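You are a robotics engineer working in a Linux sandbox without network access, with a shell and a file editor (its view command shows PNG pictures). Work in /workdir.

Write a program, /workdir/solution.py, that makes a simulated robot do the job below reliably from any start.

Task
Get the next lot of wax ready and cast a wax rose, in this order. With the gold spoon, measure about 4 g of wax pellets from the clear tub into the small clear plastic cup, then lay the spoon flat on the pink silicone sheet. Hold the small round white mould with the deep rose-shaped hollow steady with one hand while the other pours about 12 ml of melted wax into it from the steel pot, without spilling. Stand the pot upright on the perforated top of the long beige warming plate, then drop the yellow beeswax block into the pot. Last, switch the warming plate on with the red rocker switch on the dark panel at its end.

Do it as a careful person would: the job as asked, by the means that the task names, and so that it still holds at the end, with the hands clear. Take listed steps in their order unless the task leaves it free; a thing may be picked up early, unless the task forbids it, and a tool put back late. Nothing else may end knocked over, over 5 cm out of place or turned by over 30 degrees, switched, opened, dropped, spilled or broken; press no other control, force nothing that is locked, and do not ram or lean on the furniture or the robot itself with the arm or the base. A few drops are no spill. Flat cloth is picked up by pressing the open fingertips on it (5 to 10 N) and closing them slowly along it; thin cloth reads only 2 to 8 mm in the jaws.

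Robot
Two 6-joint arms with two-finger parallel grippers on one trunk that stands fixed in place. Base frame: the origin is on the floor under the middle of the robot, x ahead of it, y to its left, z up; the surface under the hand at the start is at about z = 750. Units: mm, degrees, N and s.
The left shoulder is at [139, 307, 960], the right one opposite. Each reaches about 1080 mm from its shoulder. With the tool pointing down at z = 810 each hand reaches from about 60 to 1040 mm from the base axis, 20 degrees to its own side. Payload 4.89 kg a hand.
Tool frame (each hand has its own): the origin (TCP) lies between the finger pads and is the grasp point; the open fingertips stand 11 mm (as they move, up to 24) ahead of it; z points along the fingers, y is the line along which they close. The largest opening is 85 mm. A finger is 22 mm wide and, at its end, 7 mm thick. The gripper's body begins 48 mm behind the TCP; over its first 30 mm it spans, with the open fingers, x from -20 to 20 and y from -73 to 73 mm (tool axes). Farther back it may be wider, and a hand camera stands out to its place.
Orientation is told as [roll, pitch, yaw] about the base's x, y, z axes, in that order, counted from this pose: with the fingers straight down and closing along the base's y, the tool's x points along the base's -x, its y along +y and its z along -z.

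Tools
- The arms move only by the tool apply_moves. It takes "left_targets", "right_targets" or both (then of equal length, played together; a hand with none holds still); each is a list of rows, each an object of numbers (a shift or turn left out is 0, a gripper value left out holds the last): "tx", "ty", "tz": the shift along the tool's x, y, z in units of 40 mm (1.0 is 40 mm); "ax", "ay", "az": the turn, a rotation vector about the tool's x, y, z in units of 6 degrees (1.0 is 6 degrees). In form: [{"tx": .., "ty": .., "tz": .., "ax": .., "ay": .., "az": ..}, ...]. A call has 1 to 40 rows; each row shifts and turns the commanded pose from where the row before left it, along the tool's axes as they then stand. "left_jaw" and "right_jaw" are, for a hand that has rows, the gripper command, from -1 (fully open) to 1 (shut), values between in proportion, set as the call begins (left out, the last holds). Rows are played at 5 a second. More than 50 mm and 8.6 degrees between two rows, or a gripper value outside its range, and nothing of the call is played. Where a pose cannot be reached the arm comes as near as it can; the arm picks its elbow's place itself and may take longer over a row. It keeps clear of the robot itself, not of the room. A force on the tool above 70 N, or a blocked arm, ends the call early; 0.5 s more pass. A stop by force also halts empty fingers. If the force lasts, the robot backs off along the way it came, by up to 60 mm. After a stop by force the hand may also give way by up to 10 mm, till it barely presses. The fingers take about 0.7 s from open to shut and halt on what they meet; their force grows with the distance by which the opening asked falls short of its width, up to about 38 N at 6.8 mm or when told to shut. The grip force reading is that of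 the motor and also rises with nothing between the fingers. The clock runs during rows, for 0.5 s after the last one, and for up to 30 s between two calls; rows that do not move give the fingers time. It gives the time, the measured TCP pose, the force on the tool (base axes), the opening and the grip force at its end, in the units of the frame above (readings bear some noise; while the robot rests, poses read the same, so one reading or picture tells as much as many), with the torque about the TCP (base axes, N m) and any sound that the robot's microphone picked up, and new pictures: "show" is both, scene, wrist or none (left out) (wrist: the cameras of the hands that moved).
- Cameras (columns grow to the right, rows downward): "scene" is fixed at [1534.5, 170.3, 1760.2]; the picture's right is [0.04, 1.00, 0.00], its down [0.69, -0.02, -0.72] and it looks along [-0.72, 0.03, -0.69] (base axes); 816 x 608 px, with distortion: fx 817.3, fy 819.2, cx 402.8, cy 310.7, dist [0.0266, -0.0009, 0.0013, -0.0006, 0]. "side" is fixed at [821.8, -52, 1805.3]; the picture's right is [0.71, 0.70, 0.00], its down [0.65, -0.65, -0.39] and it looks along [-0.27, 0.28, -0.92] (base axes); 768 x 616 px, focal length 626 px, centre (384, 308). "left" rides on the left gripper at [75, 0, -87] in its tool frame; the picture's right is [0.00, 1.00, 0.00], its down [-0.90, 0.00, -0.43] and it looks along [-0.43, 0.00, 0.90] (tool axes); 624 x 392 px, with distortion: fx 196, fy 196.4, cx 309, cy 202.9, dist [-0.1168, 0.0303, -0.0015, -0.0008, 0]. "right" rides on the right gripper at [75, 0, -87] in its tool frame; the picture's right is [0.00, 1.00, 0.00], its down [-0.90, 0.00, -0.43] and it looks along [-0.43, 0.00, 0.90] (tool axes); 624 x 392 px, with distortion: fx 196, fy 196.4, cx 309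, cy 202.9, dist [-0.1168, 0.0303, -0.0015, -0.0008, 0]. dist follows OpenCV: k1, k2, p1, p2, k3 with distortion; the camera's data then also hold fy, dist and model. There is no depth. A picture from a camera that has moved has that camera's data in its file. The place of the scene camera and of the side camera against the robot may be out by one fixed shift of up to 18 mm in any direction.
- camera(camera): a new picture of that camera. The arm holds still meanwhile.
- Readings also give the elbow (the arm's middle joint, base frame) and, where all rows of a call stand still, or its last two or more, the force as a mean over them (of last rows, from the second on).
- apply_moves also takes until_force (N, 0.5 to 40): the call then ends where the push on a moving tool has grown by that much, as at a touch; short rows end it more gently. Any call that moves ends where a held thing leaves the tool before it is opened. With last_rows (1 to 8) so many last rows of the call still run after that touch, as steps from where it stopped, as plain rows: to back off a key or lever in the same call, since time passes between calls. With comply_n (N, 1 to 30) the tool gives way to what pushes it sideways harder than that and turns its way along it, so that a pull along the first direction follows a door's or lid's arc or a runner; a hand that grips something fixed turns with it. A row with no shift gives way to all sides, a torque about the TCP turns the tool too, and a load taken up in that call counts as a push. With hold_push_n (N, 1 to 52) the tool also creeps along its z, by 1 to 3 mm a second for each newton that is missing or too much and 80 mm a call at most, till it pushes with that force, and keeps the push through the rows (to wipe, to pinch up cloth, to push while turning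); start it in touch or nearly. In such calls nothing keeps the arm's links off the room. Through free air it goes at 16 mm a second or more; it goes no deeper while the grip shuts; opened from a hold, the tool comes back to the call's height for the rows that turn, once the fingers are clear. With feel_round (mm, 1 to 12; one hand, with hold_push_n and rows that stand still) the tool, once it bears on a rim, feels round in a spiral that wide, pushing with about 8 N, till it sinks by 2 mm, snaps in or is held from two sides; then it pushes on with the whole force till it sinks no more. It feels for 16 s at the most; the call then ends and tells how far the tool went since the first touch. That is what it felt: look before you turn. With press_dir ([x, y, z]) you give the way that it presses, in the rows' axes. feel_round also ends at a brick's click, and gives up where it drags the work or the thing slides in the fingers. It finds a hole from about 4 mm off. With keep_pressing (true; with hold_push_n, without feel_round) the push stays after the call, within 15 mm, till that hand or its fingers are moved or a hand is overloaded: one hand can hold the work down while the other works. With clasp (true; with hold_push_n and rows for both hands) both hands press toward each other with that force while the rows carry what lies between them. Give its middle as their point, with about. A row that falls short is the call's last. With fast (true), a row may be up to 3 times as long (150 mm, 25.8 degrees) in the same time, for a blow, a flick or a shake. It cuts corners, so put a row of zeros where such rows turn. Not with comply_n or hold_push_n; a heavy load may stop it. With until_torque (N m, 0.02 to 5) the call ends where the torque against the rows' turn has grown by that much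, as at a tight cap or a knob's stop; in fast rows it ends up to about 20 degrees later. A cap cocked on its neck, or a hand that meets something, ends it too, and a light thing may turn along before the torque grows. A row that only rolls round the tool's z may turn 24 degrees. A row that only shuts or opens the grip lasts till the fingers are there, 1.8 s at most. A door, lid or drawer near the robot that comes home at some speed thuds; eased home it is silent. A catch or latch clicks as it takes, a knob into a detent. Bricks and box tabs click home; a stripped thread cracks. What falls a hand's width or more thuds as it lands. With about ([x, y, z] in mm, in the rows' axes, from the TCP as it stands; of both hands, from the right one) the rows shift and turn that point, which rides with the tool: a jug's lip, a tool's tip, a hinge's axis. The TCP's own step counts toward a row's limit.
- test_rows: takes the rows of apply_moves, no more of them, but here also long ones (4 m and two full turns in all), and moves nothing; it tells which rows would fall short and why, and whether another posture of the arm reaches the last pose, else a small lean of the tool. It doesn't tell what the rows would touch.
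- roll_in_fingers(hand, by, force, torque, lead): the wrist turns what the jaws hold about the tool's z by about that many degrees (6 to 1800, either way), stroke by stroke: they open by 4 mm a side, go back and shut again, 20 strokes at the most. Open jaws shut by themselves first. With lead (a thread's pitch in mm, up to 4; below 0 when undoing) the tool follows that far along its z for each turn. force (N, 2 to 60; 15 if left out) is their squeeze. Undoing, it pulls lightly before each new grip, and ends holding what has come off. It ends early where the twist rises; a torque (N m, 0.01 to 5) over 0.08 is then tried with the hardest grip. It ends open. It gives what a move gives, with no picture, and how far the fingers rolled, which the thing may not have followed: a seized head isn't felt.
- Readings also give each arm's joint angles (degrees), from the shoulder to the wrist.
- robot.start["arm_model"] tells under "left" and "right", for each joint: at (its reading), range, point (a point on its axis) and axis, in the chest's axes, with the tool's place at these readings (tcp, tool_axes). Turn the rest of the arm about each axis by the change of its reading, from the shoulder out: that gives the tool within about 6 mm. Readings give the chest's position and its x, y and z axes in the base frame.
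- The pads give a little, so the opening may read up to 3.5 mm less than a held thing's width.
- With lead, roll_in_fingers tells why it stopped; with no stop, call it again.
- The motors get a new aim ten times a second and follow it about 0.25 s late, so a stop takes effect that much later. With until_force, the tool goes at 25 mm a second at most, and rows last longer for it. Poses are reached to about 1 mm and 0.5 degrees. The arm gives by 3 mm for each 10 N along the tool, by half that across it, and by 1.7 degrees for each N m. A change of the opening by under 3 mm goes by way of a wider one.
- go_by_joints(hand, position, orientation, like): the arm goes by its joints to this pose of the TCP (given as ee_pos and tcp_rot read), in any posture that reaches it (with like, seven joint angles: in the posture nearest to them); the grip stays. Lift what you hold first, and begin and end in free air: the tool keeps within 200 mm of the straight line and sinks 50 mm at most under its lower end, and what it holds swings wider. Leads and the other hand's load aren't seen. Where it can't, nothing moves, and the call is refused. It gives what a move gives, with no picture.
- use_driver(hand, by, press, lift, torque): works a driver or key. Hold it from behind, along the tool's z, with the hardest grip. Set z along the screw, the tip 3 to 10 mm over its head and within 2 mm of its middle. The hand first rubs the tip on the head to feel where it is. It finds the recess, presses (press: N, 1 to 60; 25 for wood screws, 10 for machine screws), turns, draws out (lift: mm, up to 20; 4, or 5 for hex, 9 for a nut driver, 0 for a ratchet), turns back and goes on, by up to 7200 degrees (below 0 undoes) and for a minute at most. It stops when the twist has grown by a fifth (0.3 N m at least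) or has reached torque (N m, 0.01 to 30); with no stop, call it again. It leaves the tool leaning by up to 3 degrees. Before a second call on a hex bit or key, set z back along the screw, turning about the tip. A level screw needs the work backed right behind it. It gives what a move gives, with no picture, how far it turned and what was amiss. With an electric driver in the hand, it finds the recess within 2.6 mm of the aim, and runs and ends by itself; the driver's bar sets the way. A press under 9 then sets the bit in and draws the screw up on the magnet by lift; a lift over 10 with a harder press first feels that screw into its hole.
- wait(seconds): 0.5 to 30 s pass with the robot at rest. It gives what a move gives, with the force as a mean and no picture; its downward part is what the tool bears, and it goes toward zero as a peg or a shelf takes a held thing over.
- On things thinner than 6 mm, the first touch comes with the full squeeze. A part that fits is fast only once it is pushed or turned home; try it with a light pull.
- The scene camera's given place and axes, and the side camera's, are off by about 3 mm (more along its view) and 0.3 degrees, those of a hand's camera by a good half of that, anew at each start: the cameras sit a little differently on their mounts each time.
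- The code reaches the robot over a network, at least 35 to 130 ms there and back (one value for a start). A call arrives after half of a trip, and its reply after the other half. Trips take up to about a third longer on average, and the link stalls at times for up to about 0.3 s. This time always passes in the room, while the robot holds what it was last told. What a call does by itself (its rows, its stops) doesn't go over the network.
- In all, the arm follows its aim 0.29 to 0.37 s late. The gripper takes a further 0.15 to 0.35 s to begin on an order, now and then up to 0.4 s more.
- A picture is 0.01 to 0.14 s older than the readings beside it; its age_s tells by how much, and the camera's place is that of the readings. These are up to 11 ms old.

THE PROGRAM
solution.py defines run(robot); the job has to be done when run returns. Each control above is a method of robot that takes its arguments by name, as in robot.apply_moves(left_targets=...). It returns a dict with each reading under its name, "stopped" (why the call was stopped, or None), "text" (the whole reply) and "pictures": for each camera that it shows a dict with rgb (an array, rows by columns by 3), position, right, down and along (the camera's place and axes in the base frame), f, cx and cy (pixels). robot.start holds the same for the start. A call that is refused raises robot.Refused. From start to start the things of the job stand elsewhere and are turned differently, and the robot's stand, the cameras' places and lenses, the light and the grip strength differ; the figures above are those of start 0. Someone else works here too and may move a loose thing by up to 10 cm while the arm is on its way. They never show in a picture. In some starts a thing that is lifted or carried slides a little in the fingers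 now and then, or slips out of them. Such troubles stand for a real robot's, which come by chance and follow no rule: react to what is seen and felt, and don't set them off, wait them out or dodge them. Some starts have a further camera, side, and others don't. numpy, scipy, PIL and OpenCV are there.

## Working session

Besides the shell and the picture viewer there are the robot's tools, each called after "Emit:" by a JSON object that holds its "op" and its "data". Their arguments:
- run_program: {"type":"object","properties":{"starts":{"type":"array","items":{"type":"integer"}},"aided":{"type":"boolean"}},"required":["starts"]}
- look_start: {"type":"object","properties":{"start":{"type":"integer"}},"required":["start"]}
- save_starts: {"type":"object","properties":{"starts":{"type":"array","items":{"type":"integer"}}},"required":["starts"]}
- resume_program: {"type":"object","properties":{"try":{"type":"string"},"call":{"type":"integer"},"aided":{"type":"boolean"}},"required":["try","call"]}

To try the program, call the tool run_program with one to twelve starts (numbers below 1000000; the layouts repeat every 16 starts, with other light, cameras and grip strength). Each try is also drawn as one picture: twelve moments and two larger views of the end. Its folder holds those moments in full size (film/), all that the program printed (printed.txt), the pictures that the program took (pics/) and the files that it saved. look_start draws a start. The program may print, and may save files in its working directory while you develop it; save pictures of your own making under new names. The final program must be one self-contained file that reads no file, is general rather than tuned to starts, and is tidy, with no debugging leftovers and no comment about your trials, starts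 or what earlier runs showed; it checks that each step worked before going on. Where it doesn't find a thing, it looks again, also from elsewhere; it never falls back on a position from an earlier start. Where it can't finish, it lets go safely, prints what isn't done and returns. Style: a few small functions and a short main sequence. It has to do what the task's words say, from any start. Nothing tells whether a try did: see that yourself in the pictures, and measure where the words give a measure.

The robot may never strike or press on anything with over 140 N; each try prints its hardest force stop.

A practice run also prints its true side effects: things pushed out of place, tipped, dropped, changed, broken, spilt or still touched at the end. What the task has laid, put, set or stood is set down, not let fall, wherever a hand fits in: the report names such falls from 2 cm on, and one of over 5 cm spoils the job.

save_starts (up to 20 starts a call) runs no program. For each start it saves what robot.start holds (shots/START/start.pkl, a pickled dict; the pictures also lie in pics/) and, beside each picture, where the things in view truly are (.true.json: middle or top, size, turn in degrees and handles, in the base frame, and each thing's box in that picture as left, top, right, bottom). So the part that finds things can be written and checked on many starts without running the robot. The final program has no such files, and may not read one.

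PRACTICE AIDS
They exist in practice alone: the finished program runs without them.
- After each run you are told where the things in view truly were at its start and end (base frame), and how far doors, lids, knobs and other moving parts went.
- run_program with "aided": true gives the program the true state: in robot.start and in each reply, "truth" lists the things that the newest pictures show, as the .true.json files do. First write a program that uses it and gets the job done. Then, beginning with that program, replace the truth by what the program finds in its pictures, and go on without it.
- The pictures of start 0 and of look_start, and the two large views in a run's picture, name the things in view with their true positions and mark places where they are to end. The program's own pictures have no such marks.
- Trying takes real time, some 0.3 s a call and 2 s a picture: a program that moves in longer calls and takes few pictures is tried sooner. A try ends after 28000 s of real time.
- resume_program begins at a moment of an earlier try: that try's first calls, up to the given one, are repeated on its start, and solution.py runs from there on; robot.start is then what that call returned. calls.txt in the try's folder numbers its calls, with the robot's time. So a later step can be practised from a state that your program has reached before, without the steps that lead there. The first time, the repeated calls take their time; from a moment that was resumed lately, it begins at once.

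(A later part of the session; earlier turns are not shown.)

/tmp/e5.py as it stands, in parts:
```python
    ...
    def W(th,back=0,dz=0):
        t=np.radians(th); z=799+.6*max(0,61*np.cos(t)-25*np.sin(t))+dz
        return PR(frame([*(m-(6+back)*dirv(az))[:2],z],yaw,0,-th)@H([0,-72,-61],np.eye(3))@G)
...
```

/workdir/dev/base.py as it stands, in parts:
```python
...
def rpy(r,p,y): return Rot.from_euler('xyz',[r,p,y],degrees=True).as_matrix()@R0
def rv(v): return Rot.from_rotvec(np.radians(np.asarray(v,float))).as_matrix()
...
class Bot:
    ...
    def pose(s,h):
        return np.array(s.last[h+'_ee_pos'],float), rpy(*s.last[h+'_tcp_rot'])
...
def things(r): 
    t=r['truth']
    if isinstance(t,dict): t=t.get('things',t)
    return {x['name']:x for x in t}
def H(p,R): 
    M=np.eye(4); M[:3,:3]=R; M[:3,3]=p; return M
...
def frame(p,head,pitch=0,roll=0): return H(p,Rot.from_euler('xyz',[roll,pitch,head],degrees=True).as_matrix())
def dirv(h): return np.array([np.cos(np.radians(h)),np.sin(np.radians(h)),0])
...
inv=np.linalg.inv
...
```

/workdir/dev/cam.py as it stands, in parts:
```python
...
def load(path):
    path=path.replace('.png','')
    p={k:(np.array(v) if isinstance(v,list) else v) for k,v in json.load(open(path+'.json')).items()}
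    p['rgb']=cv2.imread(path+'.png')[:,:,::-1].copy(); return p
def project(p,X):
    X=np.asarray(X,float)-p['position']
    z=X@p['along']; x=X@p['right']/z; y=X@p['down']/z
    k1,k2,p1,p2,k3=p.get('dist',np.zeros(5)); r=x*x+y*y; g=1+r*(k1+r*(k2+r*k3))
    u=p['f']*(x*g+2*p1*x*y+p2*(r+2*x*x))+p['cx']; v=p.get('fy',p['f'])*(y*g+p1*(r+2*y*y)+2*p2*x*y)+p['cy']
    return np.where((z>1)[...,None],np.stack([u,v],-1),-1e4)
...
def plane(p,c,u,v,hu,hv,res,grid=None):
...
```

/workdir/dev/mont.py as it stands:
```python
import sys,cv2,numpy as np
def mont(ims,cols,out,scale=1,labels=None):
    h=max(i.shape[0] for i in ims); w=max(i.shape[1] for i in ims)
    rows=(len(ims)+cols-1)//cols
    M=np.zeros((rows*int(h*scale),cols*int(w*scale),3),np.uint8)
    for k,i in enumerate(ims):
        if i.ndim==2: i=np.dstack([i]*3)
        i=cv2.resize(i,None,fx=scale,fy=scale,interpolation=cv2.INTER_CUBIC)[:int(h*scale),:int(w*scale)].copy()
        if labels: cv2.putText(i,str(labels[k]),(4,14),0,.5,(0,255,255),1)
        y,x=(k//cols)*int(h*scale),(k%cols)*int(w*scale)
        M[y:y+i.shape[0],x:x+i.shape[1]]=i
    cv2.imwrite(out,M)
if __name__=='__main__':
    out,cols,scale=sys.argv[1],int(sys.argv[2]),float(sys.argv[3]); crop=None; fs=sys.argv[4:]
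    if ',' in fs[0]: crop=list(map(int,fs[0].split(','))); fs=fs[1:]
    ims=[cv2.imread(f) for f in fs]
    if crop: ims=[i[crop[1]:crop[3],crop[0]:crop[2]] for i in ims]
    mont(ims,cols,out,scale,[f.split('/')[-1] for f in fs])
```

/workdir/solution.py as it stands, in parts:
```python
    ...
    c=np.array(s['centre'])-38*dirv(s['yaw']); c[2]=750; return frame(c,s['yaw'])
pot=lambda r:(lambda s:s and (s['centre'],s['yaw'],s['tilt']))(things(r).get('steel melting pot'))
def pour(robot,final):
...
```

```bash
cd /workdir; P=runs/009_start4/pics; ls $P | grep left.png | tr '\n' ' '; python dev/mont.py /tmp/a.png 6 2 230,150,390,320 $(ls $P/*_left.png | tail -n +3)
```

```text
000_left.png 009_left.png 012_left.png 016_left.png 019_left.png 021_left.png 024_left.png 026_left.png 029_left.png 031_left.png 034_left.png 036_left.png 039_left.png 041_left.png 044_left.png 046_left.png 049_left.png 051_left.png 054_left.png 056_left.png 059_left.png 063_left.png 
```

View /tmp/a.png

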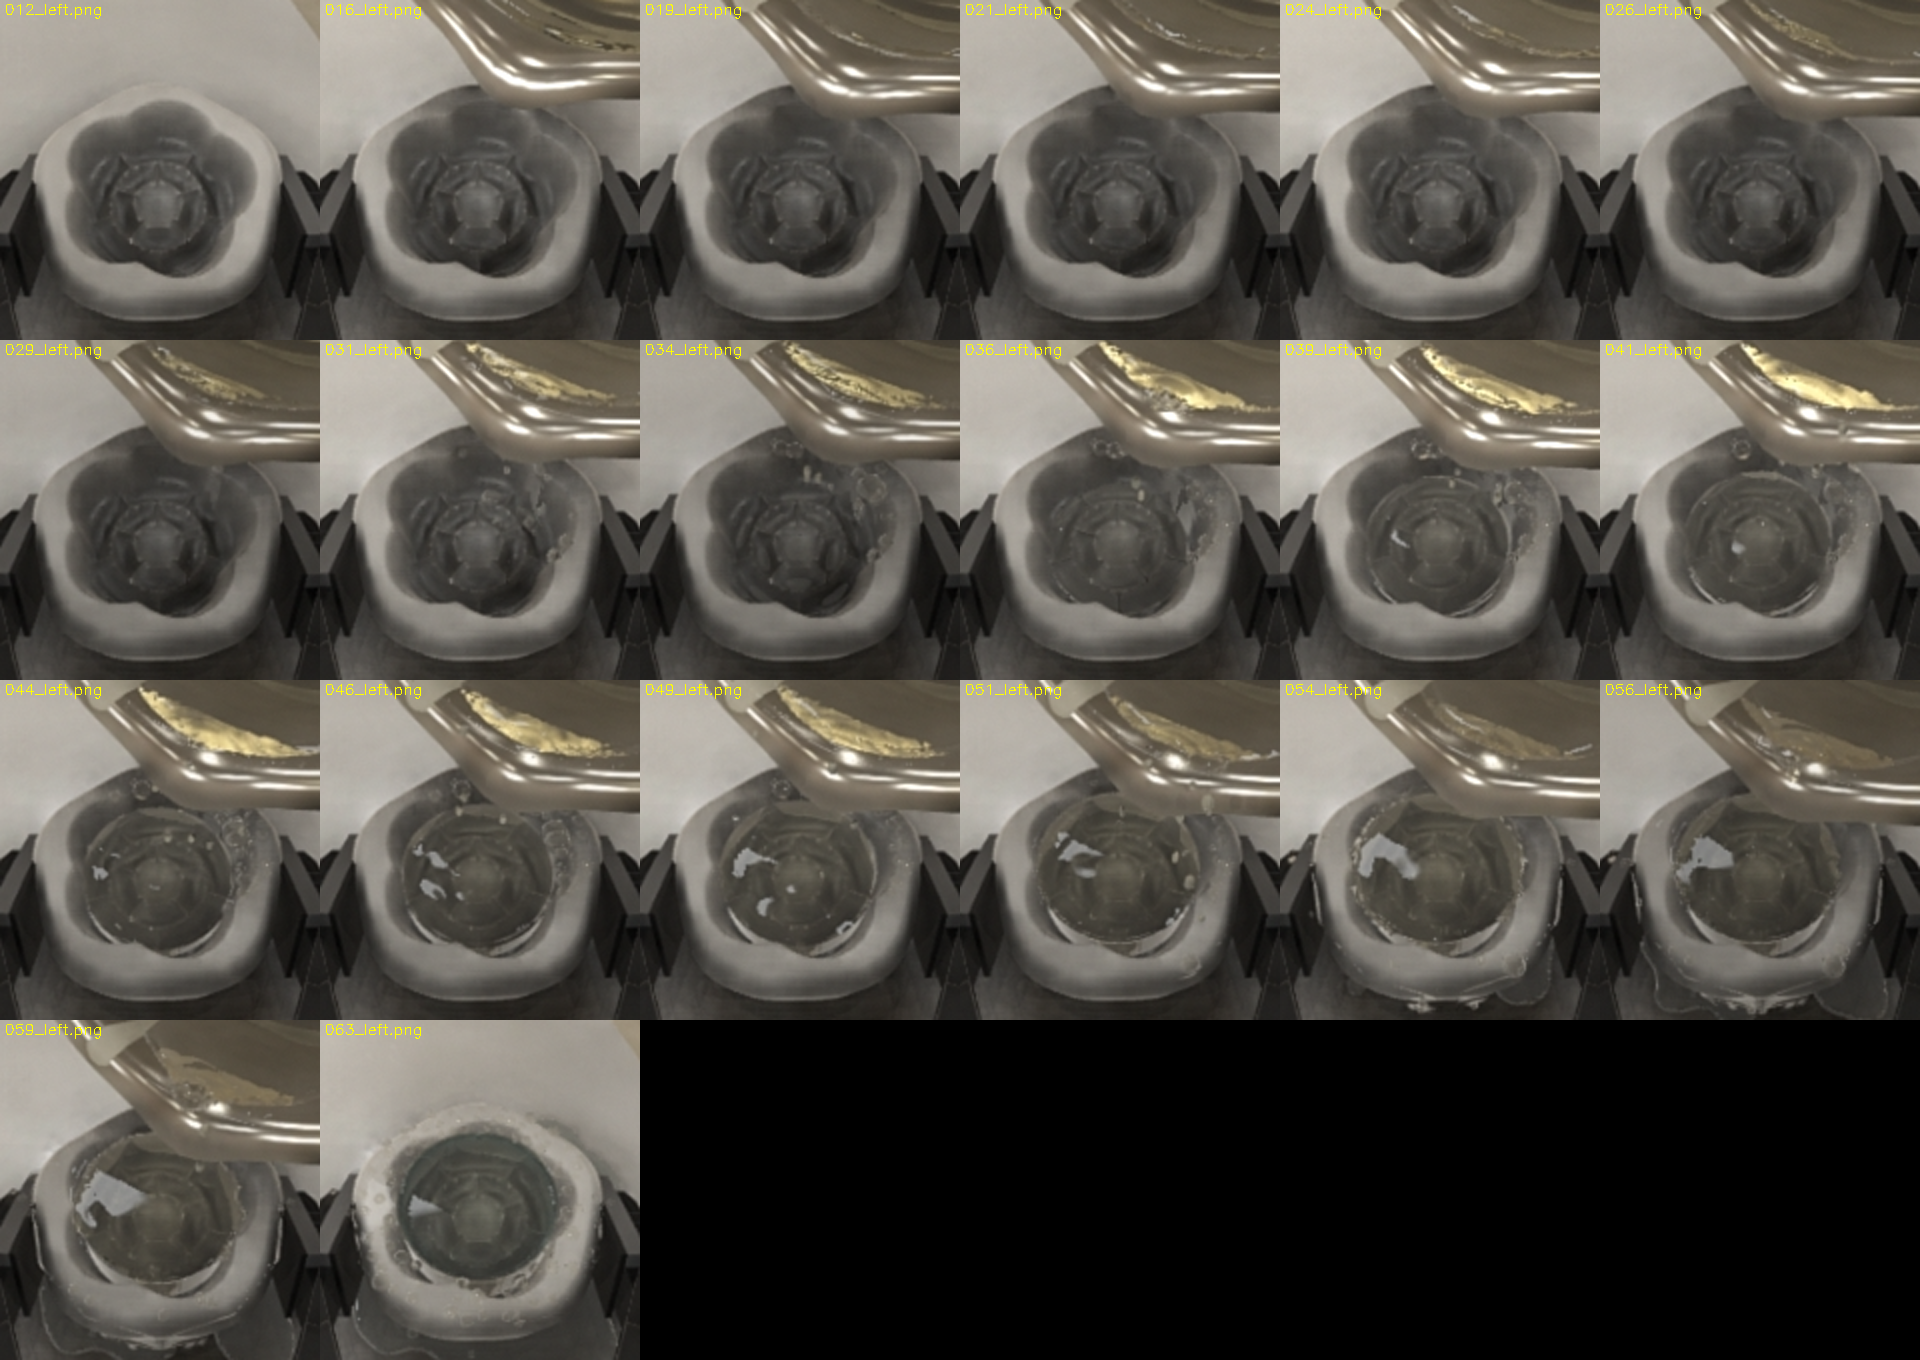

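```bash
cd /workdir; cat > /tmp/p1.py <<'EOF'
import sys; sys.path.insert(0,'dev')
from cam import *; from mont import mont; from base import dirv
import glob
ims=[]
for f in ['runs/007_start4/pics/001_right','runs/007_start4/pics/004_right','runs/007_start20/pics/001_right','runs/007_start20/pics/004_right']:
    p=load(f); c=np.array([561,-44,810.5])-38*dirv(-97); print(p['position'])
    ims.append(plane(p,c,dirv(-7),dirv(-97),90,125,.25,10))
mont(ims,4,'/tmp/a.png',.7)
EOF
python /tmp/p1.py
```

```text
[553.5 -96.7 973.1]
[558.9 -60.2 913.9]
[553.4 -97.  973.5]
[559.  -61.1 913.5]
```

View /tmp/a.png

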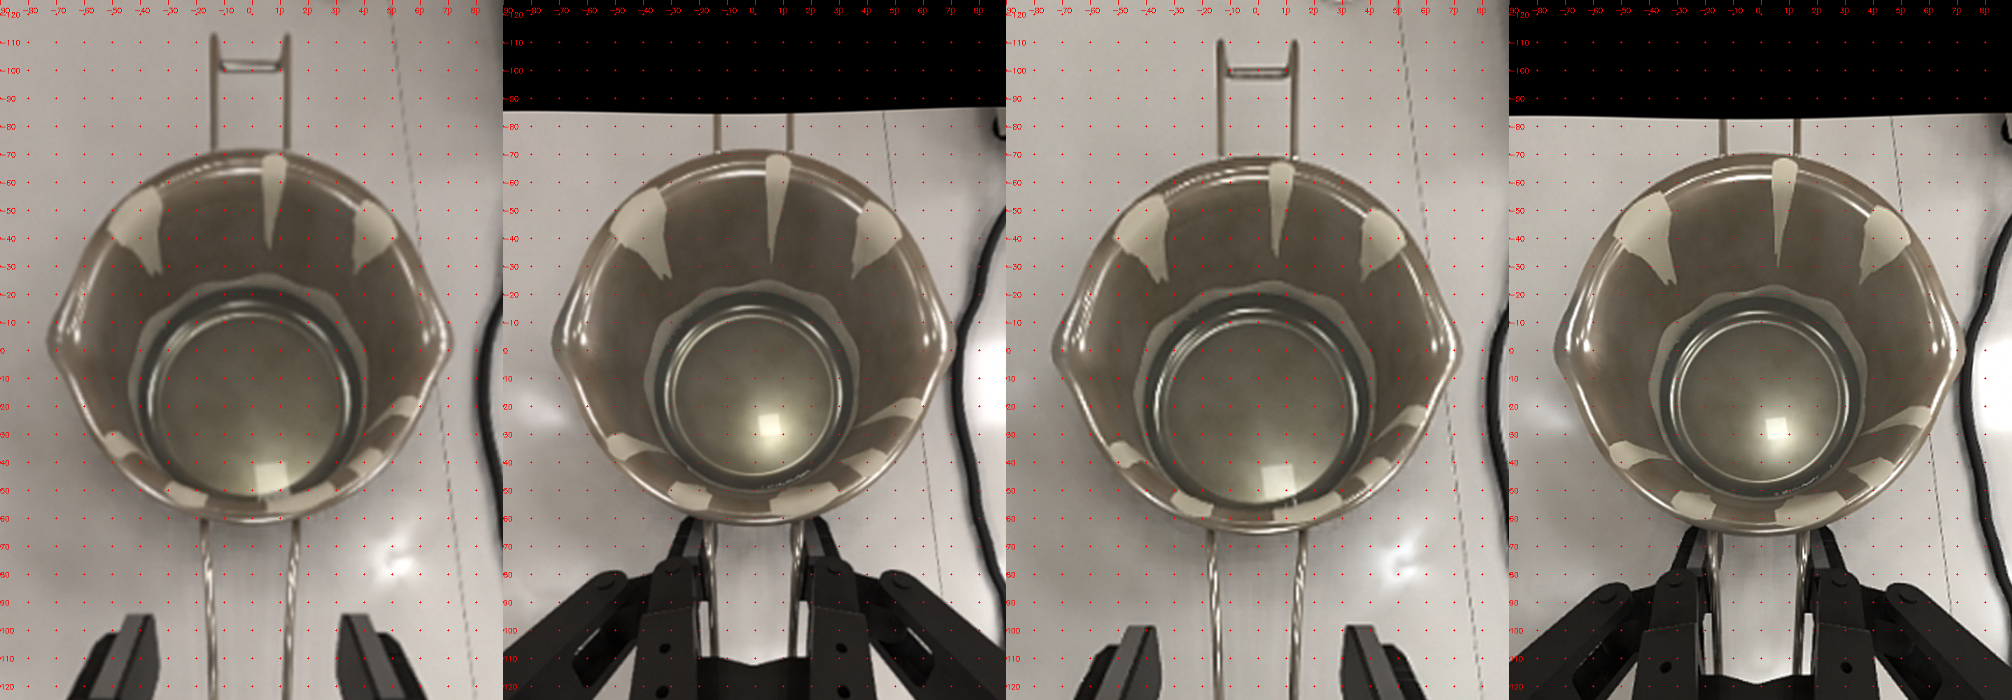

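```bash
cd /workdir; cat > dev/fit.py <<'EOF'
import numpy as np, cv2
from scipy.optimize import least_squares
from scipy.ndimage import map_coordinates
from cam import project
def grey(p):
    if 'grey' not in p: p['grey']=np.log(cv2.GaussianBlur(p['rgb'].astype(np.float32).mean(2),(0,0),.7)+12)
    return p['grey']
def sample(im,uv):
    uv=uv.astype(np.float32)
    return cv2.remap(im,uv[...,0],uv[...,1],cv2.INTER_LINEAR,borderMode=cv2.BORDER_CONSTANT,borderValue=(np.nan,)*3)
def edges(p,X,Xt,Xo,reach,pol=1,im=None):
    uv=project(p,X); t=project(p,Xt)-uv; n=np.stack([t[:,1],-t[:,0]],-1); n/=np.linalg.norm(n,axis=1,keepdims=True)+1e-9
    n*=np.sign(((project(p,Xo)-uv)*n).sum(1))[:,None]
    s=np.arange(-reach-1,reach+1.01,.25)
    v=sample(grey(p) if im is None else im,uv[:,None]+s[None,:,None]*n[:,None])
    g=np.nan_to_num((v[:,8:]-v[:,:-8])); g=g*pol if pol else abs(g); s=s[4:-4]
    k=(g*np.exp(-.5*(s/reach)**2)).argmax(1); 
    return uv+s[k][:,None]*n,n,g[np.arange(len(k)),k]
def fit(pics,model,x0,reaches=(6,3,2),pol=1,prior=None,thr=.06):
    x=np.array(x0,float)
    for reach in reaches:
        E=[edges(p,*model(x),reach,pol) for p in pics]
        def res(y):
            X=model(y)[0]
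            r=[((project(p,X)-q)*n).sum(1)*np.clip(g/thr-.5,0,1) for p,(q,n,g) in zip(pics,E)]
            return np.concatenate(r+([(y-x0)/prior] if prior is not None else []))
        x=least_squares(res,x,loss='cauchy',f_scale=reach/5).x
    X=model(x)[0]
    d=np.concatenate([((project(p,X)-q)*n).sum(1) for p,(q,n,g) in zip(pics,E)]); g=np.concatenate([e[2] for e in E])
    return x,np.mean((abs(d)<1)&(g>thr)),d,g
EOF
cat > /tmp/p2.py <<'EOF'
import sys; sys.path.insert(0,'dev')
from cam import *; from fit import *; from base import *; from mont import mont
import pickle
A=np.array([0,30,50,60,66,72,78,82,86,90]); ph=np.arange(0,360,2.)
def outline(Rr,Zz,ph,dr=0):
    a=90-abs(ph%180-90); r=np.interp(a,A,Rr)+dr; z=np.interp(a,A,Zz)
    return np.stack([r*np.cos(np.radians(ph)),r*np.sin(np.radians(ph)),z],-1)
Rr=np.array([66.5,66.5,66.5,66.5,66.5,67,68.3,69.8,71.5,72.3]); Zz=np.full(10,60.)
def mk(Rr,Zz,pose):
    def m(x):
        M=pose(x); f=lambda X:X@M[:3,:3].T+M[:3,3]
        return f(outline(Rr,Zz,ph)),f(outline(Rr,Zz,ph+1)),f(outline(Rr,Zz,ph,1))
    return m
D=[]
for s in [4,20,36,52,68,84,100,116]:
    S=pickle.load(open(f'runs/009_start{s}/shots.pkl','rb'))
    for k in(0,1):
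        p={a:np.array(b) for a,b in S[k][1].items()}
        t=things(S[k][2])['steel melting pot']; c=np.array(t['centre'])-38*dirv(t['yaw'])
        x,q,d,g=fit([p],mk(Rr,Zz,lambda x:frame([x[0],x[1],750],x[2])),[c[0],c[1],t['yaw']],(8,4,2))
        D.append([p,x,c,t['yaw']]); print(s,k,(x[:2]-c[:2]).round(1),round(x[2]-t['yaw'],1),round(q,2))
for it in range(3):
    E=[edges(p,*mk(Rr,Zz,lambda x:frame([x[0],x[1],750],x[2]))(x),2) for p,x,_,_ in D]
    def res(v):
        Rr,Zz=v[:10],v[10:20]; X=v[20:].reshape(-1,3)
        return np.concatenate([((project(p,mk(Rr,Zz,lambda x:frame([x[0],x[1],750],x[2]))(x)[0])-q)*n).sum(1)*(g>.06) for (p,_,_,_),x,(q,n,g) in zip(D,X,E)]+[np.diff(Zz)*2])
    v=least_squares(res,np.r_[Rr,Zz,np.ravel([d[1] for d in D])],loss='cauchy',f_scale=.5,max_nfev=15).x
    Rr,Zz=v[:10],v[10:20]
    for d,x in zip(D,v[20:].reshape(-1,3)): d[1]=x
    print(Rr.round(1),Zz.round(1),np.median(abs(res(v))))
print(np.mean([d[1][:2]-d[2][:2] for d in D],0))
EOF
python /tmp/p2.py
```

```text
4 0 [-0.4  6. ] 2.2 0.62
4 1 [-0.2  3.4] 0.2 0.38
20 0 [-0.9  3.4] 3.4 0.7
20 1 [1.8 0.7] -1.3 0.36
36 0 [-0.2  4.2] 2.8 0.62
36 1 [1.4 3.8] -2.6 0.51
52 0 [-0.4  5.1] 3.0 0.66
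52 1 [2.  3.8] -2.3 0.42
68 0 [-0.4  4.2] 1.9 0.56
68 1 [-0.8  4.7] 2.3 0.57
84 0 [-0.8  6.1] -3.8 0.66
84 1 [0.7 4.9] -2.6 0.42
100 0 [-2.8  4.5] 3.3 0.67
100 1 [-0.6  3.3] -2.7 0.49
116 0 [-0.1  6.8] 0.3 0.73
116 1 [ 0.  -1.5] -6.9 0.44
[65.7 65.8 64.7 67.3 66.3 66.3 67.5 68.9 70.9 72.3] [61.3 61.3 63.1 59.5 61.  61.5 61.5 61.3 61.2 61.3] 0.36761998706197263
[65.3 64.7 63.9 67.3 66.5 66.4 67.3 68.5 70.7 71. ] [62.3 63.  64.6 60.2 61.3 62.1 62.2 62.1 61.5 64.2] 0.3002446481081457
[65.3 64.2 63.7 67.4 66.8 66.5 67.4 68.4 70.6 70.6] [62.5 63.7 65.  60.4 61.2 62.1 62.2 62.2 62.1 65.1] 0.2958603434475771
[-0.64991572  2.69282513]
```

```bash
cd /workdir; cat > /tmp/p3.py <<'EOF'
import sys; sys.path.insert(0,'dev')
from cam import *; from fit import *; from base import *; from mont import mont
import pickle
ims=[]
for s in [4,20,36,52,68,84,100,116]:
    S=pickle.load(open(f'runs/009_start{s}/shots.pkl','rb'))
    for k in(1,):
        p={a:np.array(b) for a,b in S[k][1].items()}
        t=things(S[k][2])['steel melting pot']; c=np.array(t['centre'])-40.5*dirv(t['yaw'])
        ph=np.radians(np.arange(0,360,.25)+t['yaw']); r=np.arange(80,52,-.2)[:,None]
        X=np.stack([c[0]+r*np.cos(ph),c[1]+r*np.sin(ph),811+0*r*ph],-1)
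        m=project(p,X).astype(np.float32); ims.append(cv2.remap(p['rgb'],m[...,0],m[...,1],cv2.INTER_CUBIC)[:,:,::-1])
mont(ims,1,'/tmp/a.png',1)
EOF
python /tmp/p3.py
```

```text
(no output)
```

View /tmp/a.png

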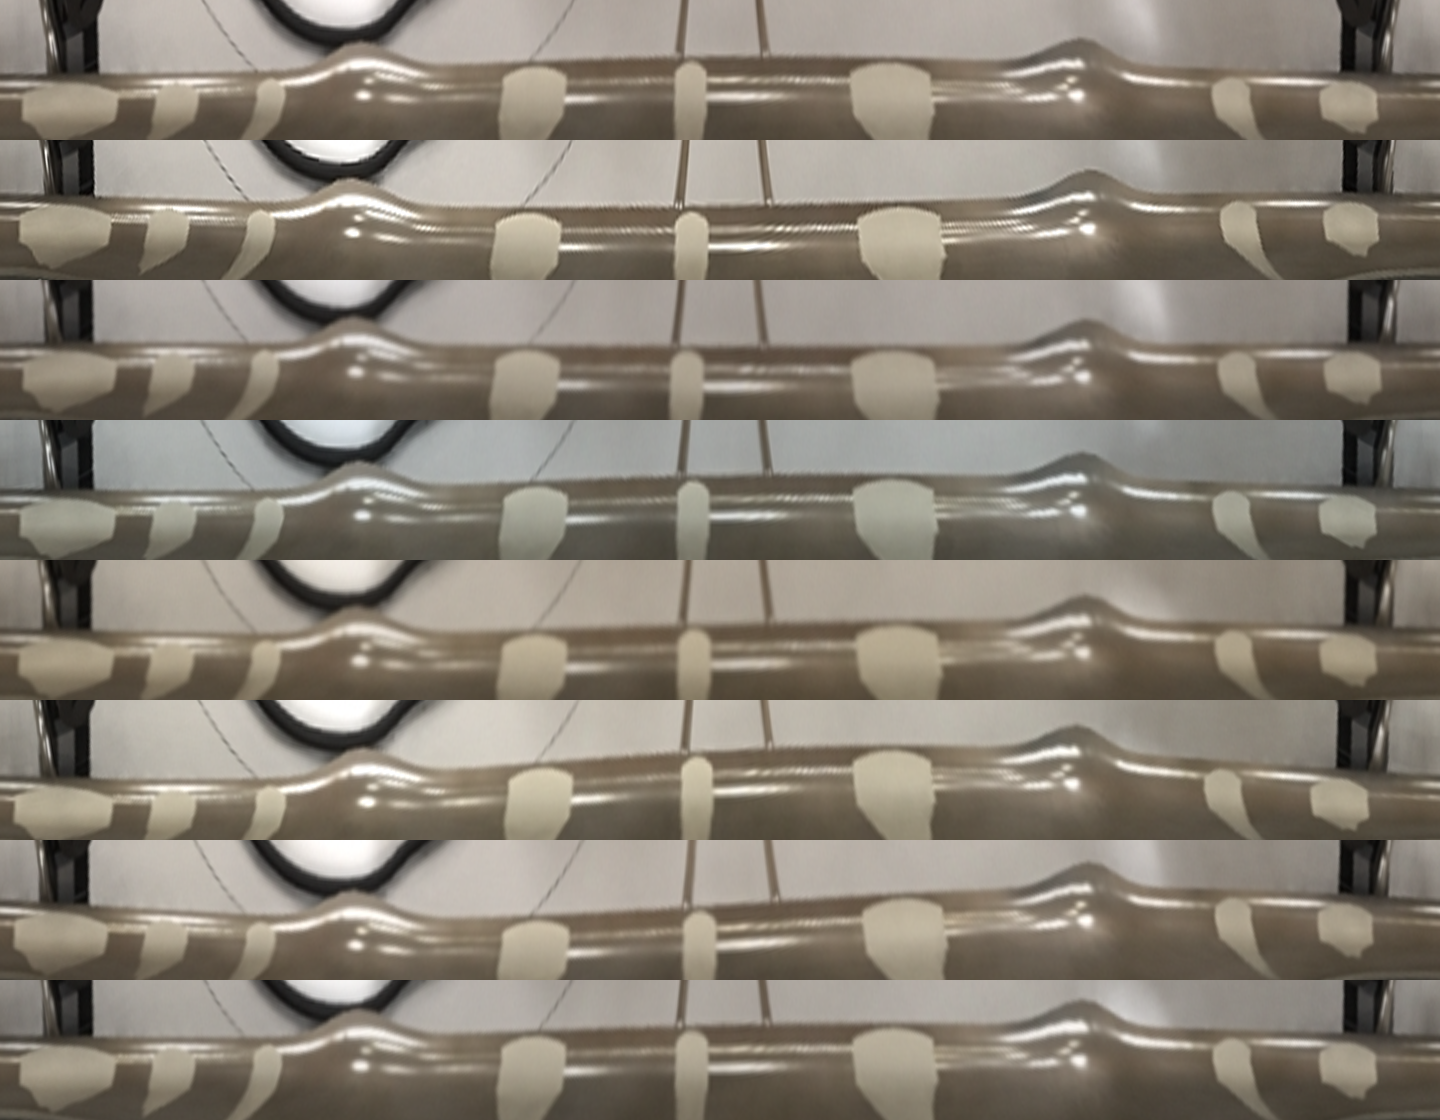

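```bash
cd /workdir; python - <<'EOF'
s=open('dev/fit.py').read()
s=s.replace("k=(g*np.exp(-.5*(s/reach)**2)).argmax(1); ","peak=(g>=np.roll(g,1,1))&(g>=np.roll(g,-1,1))\n    k=(peak*np.minimum(g,CAP)*(1+OUT*s/reach-.2*(s/reach)**2)).argmax(1); ")
s=s.replace("def grey(p)","CAP=.1; OUT=.3\ndef grey(p)")
open('dev/fit.py','w').write(s)
EOF
sed -i 's/c=np.array(t\[.centre.\])-38/c=np.array(t["centre"])-41/; s/(8,4,2))/(6,4,3,2))/' /tmp/p2.py; python /tmp/p2.py
```

```text
4 0 [-0.8  2.9] 1.9 0.59
4 1 [-0.7  0.4] -0.6 0.36
20 0 [-1.3  0.5] 3.6 0.67
20 1 [-2.1  1.3] 4.5 0.49
36 0 [0.7 0.9] -4.0 0.56
36 1 [-0.5  1. ] 2.4 0.53
52 0 [-0.7  2.1] 3.2 0.63
52 1 [-1.6 -1.9] -3.7 0.42
68 0 [-0.8  0.9] 1.9 0.53
68 1 [-1.6 -0.7] -0.2 0.41
84 0 [-2.8  3.3] 2.5 0.62
84 1 [-1.4  0.6] 3.4 0.31
100 0 [-3.1  1.4] 3.0 0.6
100 1 [-3.8  1.9] 3.7 0.54
116 0 [-0.3  4. ] -0.2 0.69
116 1 [ 1.1 -3.5] -1.7 0.46
[65.8 65.  64.9 65.7 65.5 65.9 67.3 68.6 71.  72.2] [60.8 61.9 63.3 62.2 62.4 62.4 62.3 62.2 61.  61. ] 0.4008685991038763
[65.8 64.4 64.4 64.9 64.9 65.9 67.1 68.3 70.  71.3] [61.1 62.5 64.3 63.7 63.7 62.7 62.5 62.6 62.6 62.5] 0.3977774440027018
[65.3 64.5 64.3 64.4 64.2 65.2 67.2 68.6 71.  72.1] [61.6 62.6 64.4 64.5 64.6 63.8 62.5 62.4 61.1 61.1] 0.3754716629373591
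[-1.3866522   0.02267043]
```

```bash
cd /workdir; cat > /tmp/p4.py <<'EOF'
exec(open('/tmp/p2.py').read().split('D=[]')[0])
ims=[]
for s in [4,20,52,116]:
    S=pickle.load(open(f'runs/009_start{s}/shots.pkl','rb'))
    p={a:np.array(b) for a,b in S[1][1].items()}
    t=things(S[1][2])['steel melting pot']; c=np.array(t['centre'])-41*dirv(t['yaw'])
    m=mk(Rr,Zz,lambda x:frame([x[0],x[1],750],x[2]))
    q,n,g=edges(p,*m([c[0],c[1],t['yaw']]),6)
    im=cv2.resize(p['rgb'][:260,150:470,::-1],None,fx=3,fy=3,interpolation=cv2.INTER_CUBIC)
    for a,b,gg in zip(q,project(p,m([c[0],c[1],t['yaw']])[0]),g):
        cv2.circle(im,tuple(((a-[150,0]+.5)*3).astype(int)),2,(0,0,255) if gg>.06 else (255,0,255),-1); cv2.circle(im,tuple(((b-[150,0]+.5)*3).astype(int)),1,(0,255,0),-1)
    ims.append(im)
mont(ims,2,'/tmp/a.png',1)
EOF
python /tmp/p4.py
```

```text
(no output)
```

View /tmp/a.png

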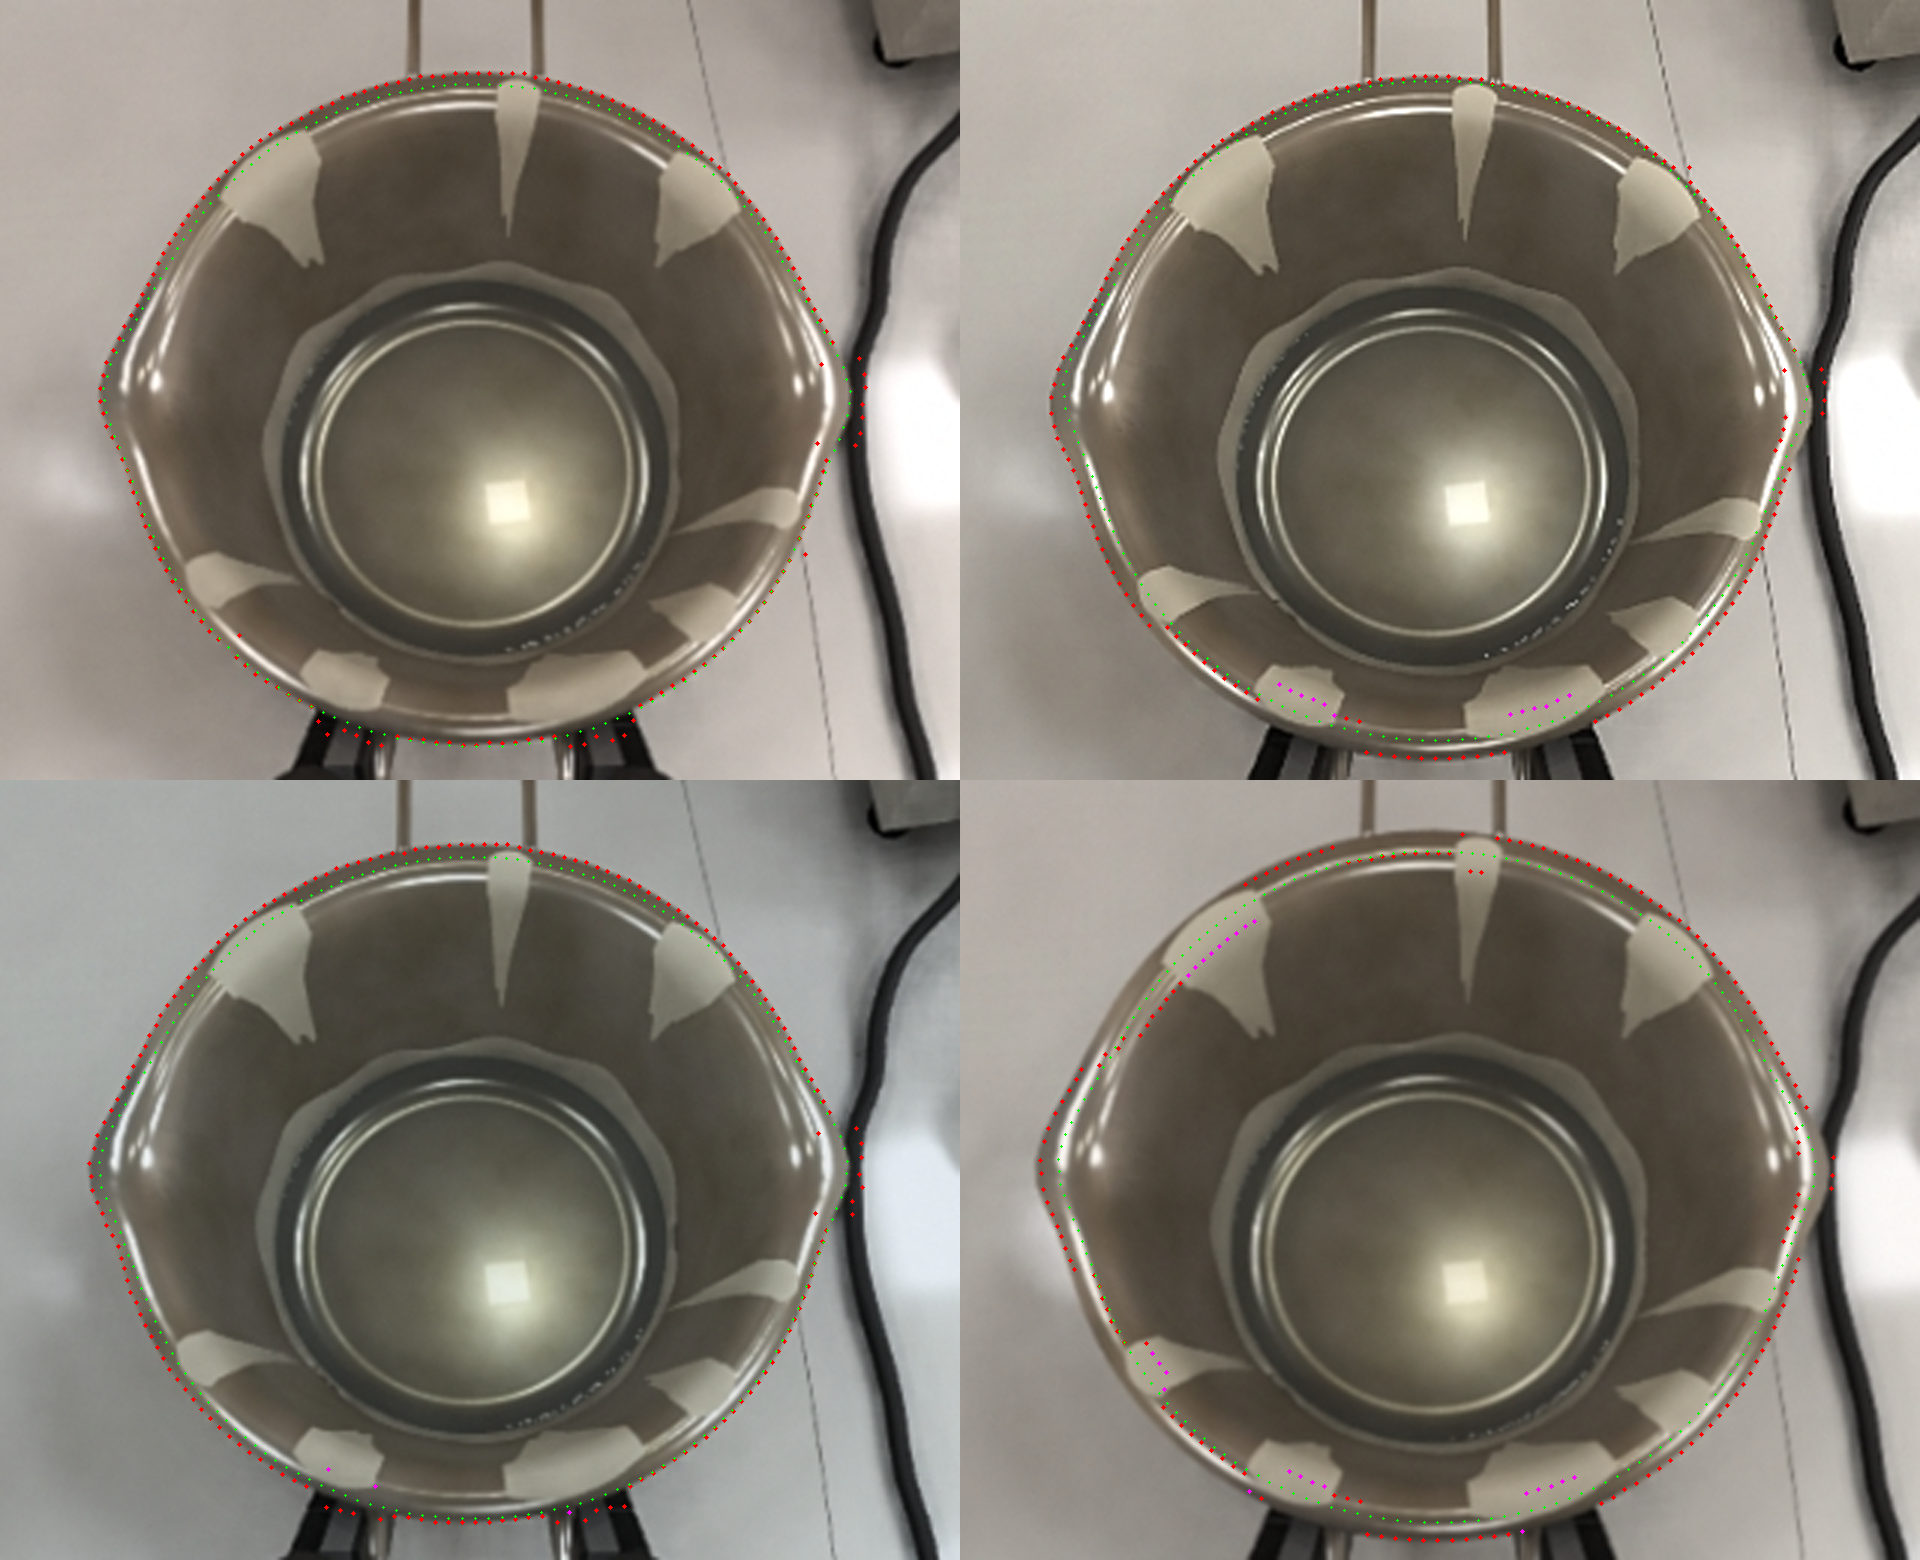

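```bash
cd /workdir; cat >> dev/fit.py <<'EOF'
def fit(pics,model,x0,reaches=(8,6,4,3,2,2),pol=1,prior=None,thr=.06):
    x=np.array(x0,float); x0=x.copy(); W=np.diag(1/np.asarray(prior if prior is not None else [100.]*len(x),float)**2)
    for reach in reaches:
        E=[edges(p,*model(x),reach,pol) for p in pics]
        def res(y):
            X=model(y)[0]
            return np.concatenate([((project(p,X)-q)*n).sum(1) for p,(q,n,g) in zip(pics,E)])
        g=np.concatenate([e[2] for e in E]); r=res(x); J=np.stack([(res(x+.01*e)-r)/.01 for e in np.eye(len(x))],1); d=r
        for sc in np.geomspace(reach,max(reach/6,.4),6):
            w=np.clip(g/thr-.5,0,1)/(1+(d/sc)**2)**2
            dx=-np.linalg.solve(J.T*w@J+W,J.T*w@r+W@(x-x0)); d=r+J@dx
        x=x+dx
    return x,np.mean((abs(d)<1)&(g>thr)),d,g
EOF
cat > /tmp/p2.py <<'EOF'
import sys; sys.path.insert(0,'dev')
from cam import *; from fit import *; from base import *; from mont import mont
import pickle
A=np.array([0,30,50,60,66,72,78,82,86,90]); ph=np.arange(0,360,2.)
def outline(Rr,Zz,ph,dr=0):
    a=90-abs(ph%180-90); r=np.interp(a,A,Rr)+dr; z=np.interp(a,A,Zz)
    return np.stack([r*np.cos(np.radians(ph)),r*np.sin(np.radians(ph)),z],-1)
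Rr=np.array([66.5,66.5,66.5,66.5,66.5,67,68.3,69.8,71.5,72.3]); Zz=np.full(10,61.)
def mk(Rr,Zz,pose):
    def m(x):
        M=pose(x); f=lambda X:X@M[:3,:3].T+M[:3,3]
        return f(outline(Rr,Zz,ph)),f(outline(Rr,Zz,ph+1)),f(outline(Rr,Zz,ph,1))
    return m
D=[]
pose=lambda x:frame([x[0],x[1],750+x[3]],x[2])
for s in [4,20,36,52,68,84,100,116]:
    S=pickle.load(open(f'runs/009_start{s}/shots.pkl','rb'))
    for k in(0,1):
        p={a:np.array(b) for a,b in S[k][1].items()}
        t=things(S[k][2])['steel melting pot']; c=np.array(t['centre'])-41*dirv(t['yaw'])
        x,q,d,g=fit([p],mk(Rr,Zz,pose),[c[0],c[1],t['yaw'],0])
        D.append([p,x,c,t['yaw']]); print(s,k,(x[:2]-c[:2]).round(1),round(x[2]-t['yaw'],1),x[3].round(1),round(q,2))
for it in range(3):
    E=[edges(p,*mk(Rr,Zz,pose)(x),2) for p,x,_,_ in D]
    def res(v):
        Rr,Zz=v[:10],v[10:20]; X=v[20:].reshape(-1,4)
        return np.concatenate([((project(p,mk(Rr,Zz,pose)(x)[0])-q)*n).sum(1)*(g>.06) for (p,_,_,_),x,(q,n,g) in zip(D,X,E)]+[np.diff(Zz)*5,(X[::2,3]-X[1::2,3])*5,[X[:,3].sum()]])
    v=least_squares(res,np.r_[Rr,Zz,np.ravel([d[1] for d in D])],loss='cauchy',f_scale=.5,max_nfev=15).x
    Rr,Zz=v[:10],v[10:20]
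    for d,x in zip(D,v[20:].reshape(-1,4)): d[1]=x
    print(Rr.round(1),Zz.round(1),np.median(abs(res(v))))
print(np.mean([d[1][:2]-d[2][:2] for d in D],0))
EOF
python /tmp/p2.py
```

```text
4 0 [-0.6  0.4] -0.5 1.2 0.84
4 1 [-0.3  0.7] -1.2 0.8 0.79
20 0 [-1.  -3.5] -0.4 2.6 0.93
20 1 [-1.2 -2.8] -1.0 2.4 0.81
36 0 [-0.4 -2. ] -0.4 1.7 0.82
36 1 [-0.1 -1.6] -1.3 1.0 0.78
52 0 [-0.5 -1.3] -0.4 2.0 0.87
52 1 [-0.9 -0.1] -0.4 1.7 0.79
68 0 [-0.6 -1.1] -0.7 0.9 0.79
68 1 [-1.3 -0.4] -1.0 0.5 0.79
84 0 [-2.4  0.2] -0.4 1.7 0.85
84 1 [-2.2  1.2] -1.3 1.6 0.81
100 0 [-2.7 -2.1] -0.3 2.0 0.82
100 1 [-3.1 -1.6] -1.4 1.7 0.81
116 0 [-1.3 -3. ] -0.4 5.2 0.86
116 1 [-1.2 -2. ] -1.1 5.0 0.81
[124.8 124.7 125.1 124.5 124.8 125.2 127.6 131.7 134.9 136.3] [ -9.9  -9.9  -9.8 -10.2 -10.3 -10.3 -10.6 -12.6 -13.1 -13.1] 0.18090755562738772
[85.8 85.7 86.  85.5 85.8 86.1 87.8 90.1 93.2 94. ] [25.3 25.3 25.4 25.2 25.1 25.  24.5 24.  22.5 22.5] 0.21584286119027818
[67.2 67.1 67.4 67.  67.1 67.4 68.6 70.6 72.9 73.7] [61.9 61.9 61.9 61.8 61.7 61.6 61.6 60.7 59.8 59.8] 0.21798145900637672
[-1.17288363 -0.57286049]
```

```bash
cd /workdir; cat > /tmp/p5.py <<'EOF'
exec(open('/tmp/p2.py').read().split('D=[]')[0])
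Rr=np.array([67.1]*5+[67.4,68.6,70.6,72.9,73.7]); Zz=np.array([61.8]*5+[61.6,61.6,60.7,59.8,59.8])
def D6(x): return H([0,0,61],np.eye(3))@H(x[:3],rv(x[3:]))@H([0,0,-61],np.eye(3))
for s,sp in zip([36,52,68,84,100,116,4],[3,18,15,25,41,50,0]):
    S=pickle.load(open(f'runs/009_start{s}/shots.pkl','rb')); S=[x for x in S if x[0]=='right']
    out=[]
    for k in range(1,6):
        p={a:np.array(b) for a,b in S[k][1].items()}; r=S[k][2]; Tl=H(np.array(r['right_ee_pos']),rpy(*r['right_tcp_rot']))
        if k==1:
            t=things(r)['steel melting pot']; c=np.array(t['centre'])-41*dirv(t['yaw']); G=inv(Tl)@frame([c[0],c[1],750],t['yaw'])
        best=None
        for dd in ([0] if k==1 else [0,4,8]):
            piv=H([68,0,60],np.eye(3)); P0=Tl@G@piv@frame([0,0,0],0,-dd)@inv(piv)
            x,q,d,g=fit([p],mk(Rr,Zz,lambda x:P0@D6(x)),np.zeros(6),prior=[3]*6)
            if best is None or q>best[0]: best=q,P0@D6(x)
        q,P=best
        G=inv(Tl)@P
        if k==1: G1=G; E=P[:3,:3].T@frame([0,0,0],np.degrees(np.arctan2(P[1,0],P[0,0])))[:3,:3]
        rel=Rot.from_matrix(G1[:3,:3].T@G[:3,:3]).as_rotvec(degrees=True)
        u=(P[:3,:3]@E)[2]
        out.append('%.2f rel%s tilt %.1f/%.1f/%s dir %.0f'%(q,rel.round(1),np.degrees(np.arccos(P[2,2])),np.degrees(np.arccos(u[2])),things(r)['steel melting pot']['tilt'],np.degrees(np.arctan2(u[0],-u[1]))))
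    print(s,sp,*out,sep='\n   ')
EOF
python /tmp/p5.py
```

```text
36
   3
   0.87 rel[0. 0. 0.] tilt 0.1/0.0/0 dir -88
   0.89 rel[-0.3 -8.4  0.1] tilt 8.3/8.4/9 dir 88
   0.59 rel[ 1.7 -7.2 -0.1] tilt 38.5/38.5/40 dir -2
   0.48 rel[ -2.5 -11.4  -3.6] tilt 54.8/54.8/52 dir 5
   0.53 rel[ -2.9 -12.6  -2.1] tilt 33.7/33.6/30 dir 8
52
   18
   0.87 rel[0. 0. 0.] tilt 0.5/0.0/0 dir 94
   0.87 rel[-0.  -4.4 -0.4] tilt 3.8/4.3/4 dir 90
   0.60 rel[ 1.1 -2.5 -0.7] tilt 38.7/38.7/40 dir -1
   0.47 rel[-3.2 -5.6 -0. ] tilt 57.3/57.3/54 dir 1
   0.53 rel[-1.8 -8.7 -2.7] tilt 32.1/32.2/30 dir 10
68
   15
   0.87 rel[0. 0. 0.] tilt 0.3/0.0/0 dir -90
   0.87 rel[ 0.5 -7.   0.8] tilt 6.8/7.0/7 dir 94
   0.56 rel[ 1.7 -5.   1.3] tilt 38.5/38.6/40 dir -4
   0.47 rel[ 2.5 -5.4  1. ] tilt 53.1/53.2/55 dir -2
   0.54 rel[ 2.2 -5.   0.9] tilt 28.0/28.0/30 dir -4
84
   25
   0.88 rel[0. 0. 0.] tilt 0.3/0.0/0 dir 94
   0.87 rel[ 0.1 -8.7  0.5] tilt 8.4/8.7/9 dir 91
   0.61 rel[ 1.5 -7.1  0.6] tilt 38.3/38.2/39 dir -3
   0.48 rel[-0.  -7.8  0.6] tilt 57.9/57.8/57 dir -1
   0.55 rel[ 1.7 -6.5  0.4] tilt 28.6/28.5/30 dir -4
100
   41
   0.86 rel[0. 0. 0.] tilt 0.4/0.0/0 dir -91
   0.81 rel[ 0.1 -0.3 -0.2] tilt 0.3/0.1/0 dir 102
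   0.59 rel[ 0.6 -1.6 -0.4] tilt 39.6/39.3/40 dir 2
   0.53 rel[-0.8 -3.2 -0.5] tilt 62.2/62.0/61 dir 2
   0.50 rel[ 1.5 -1.4 -1.9] tilt 29.3/29.0/31 dir 4
116
   50
   0.87 rel[0. 0. 0.] tilt 0.3/nan/0 dir 81
   0.83 rel[ 0.1 -3.  -0.1] tilt 2.7/3.0/3 dir 89
   0.59 rel[ 0.9 -4.8  1. ] tilt 39.4/39.2/40 dir 1
   0.39 rel[ -0.7 -10.4   3.7] tilt 66.7/66.5/66 dir -1
   0.47 rel[-0.9 -9.3 -1.4] tilt 31.9/31.8/30 dir 12
4
   0
   0.87 rel[0. 0. 0.] tilt 0.3/0.0/0 dir 95
   0.83 rel[ 0.1 -0.2 -0.2] tilt 0.1/0.4/0 dir 99
   0.49 rel[ 1.9  0.3 -1.6] tilt 37.9/37.9/40 dir 1
   0.52 rel[ 2.1  0.9 -1.5] tilt 43.7/43.8/46 dir 1
   0.52 rel[ 2.   0.8 -1.3] tilt 44.7/44.8/47 dir 0/tmp/p5.py:21: RuntimeWarning: invalid value encountered in arccos
  out.append('%.2f rel%s tilt %.1f/%.1f/%s dir %.0f'%(q,rel.round(1),np.degrees(np.arccos(P[2,2])),np.degrees(np.arccos(u[2])),things(r)['steel melting pot']['tilt'],np.degrees(np.arctan2(u[0],-u[1]))))
```

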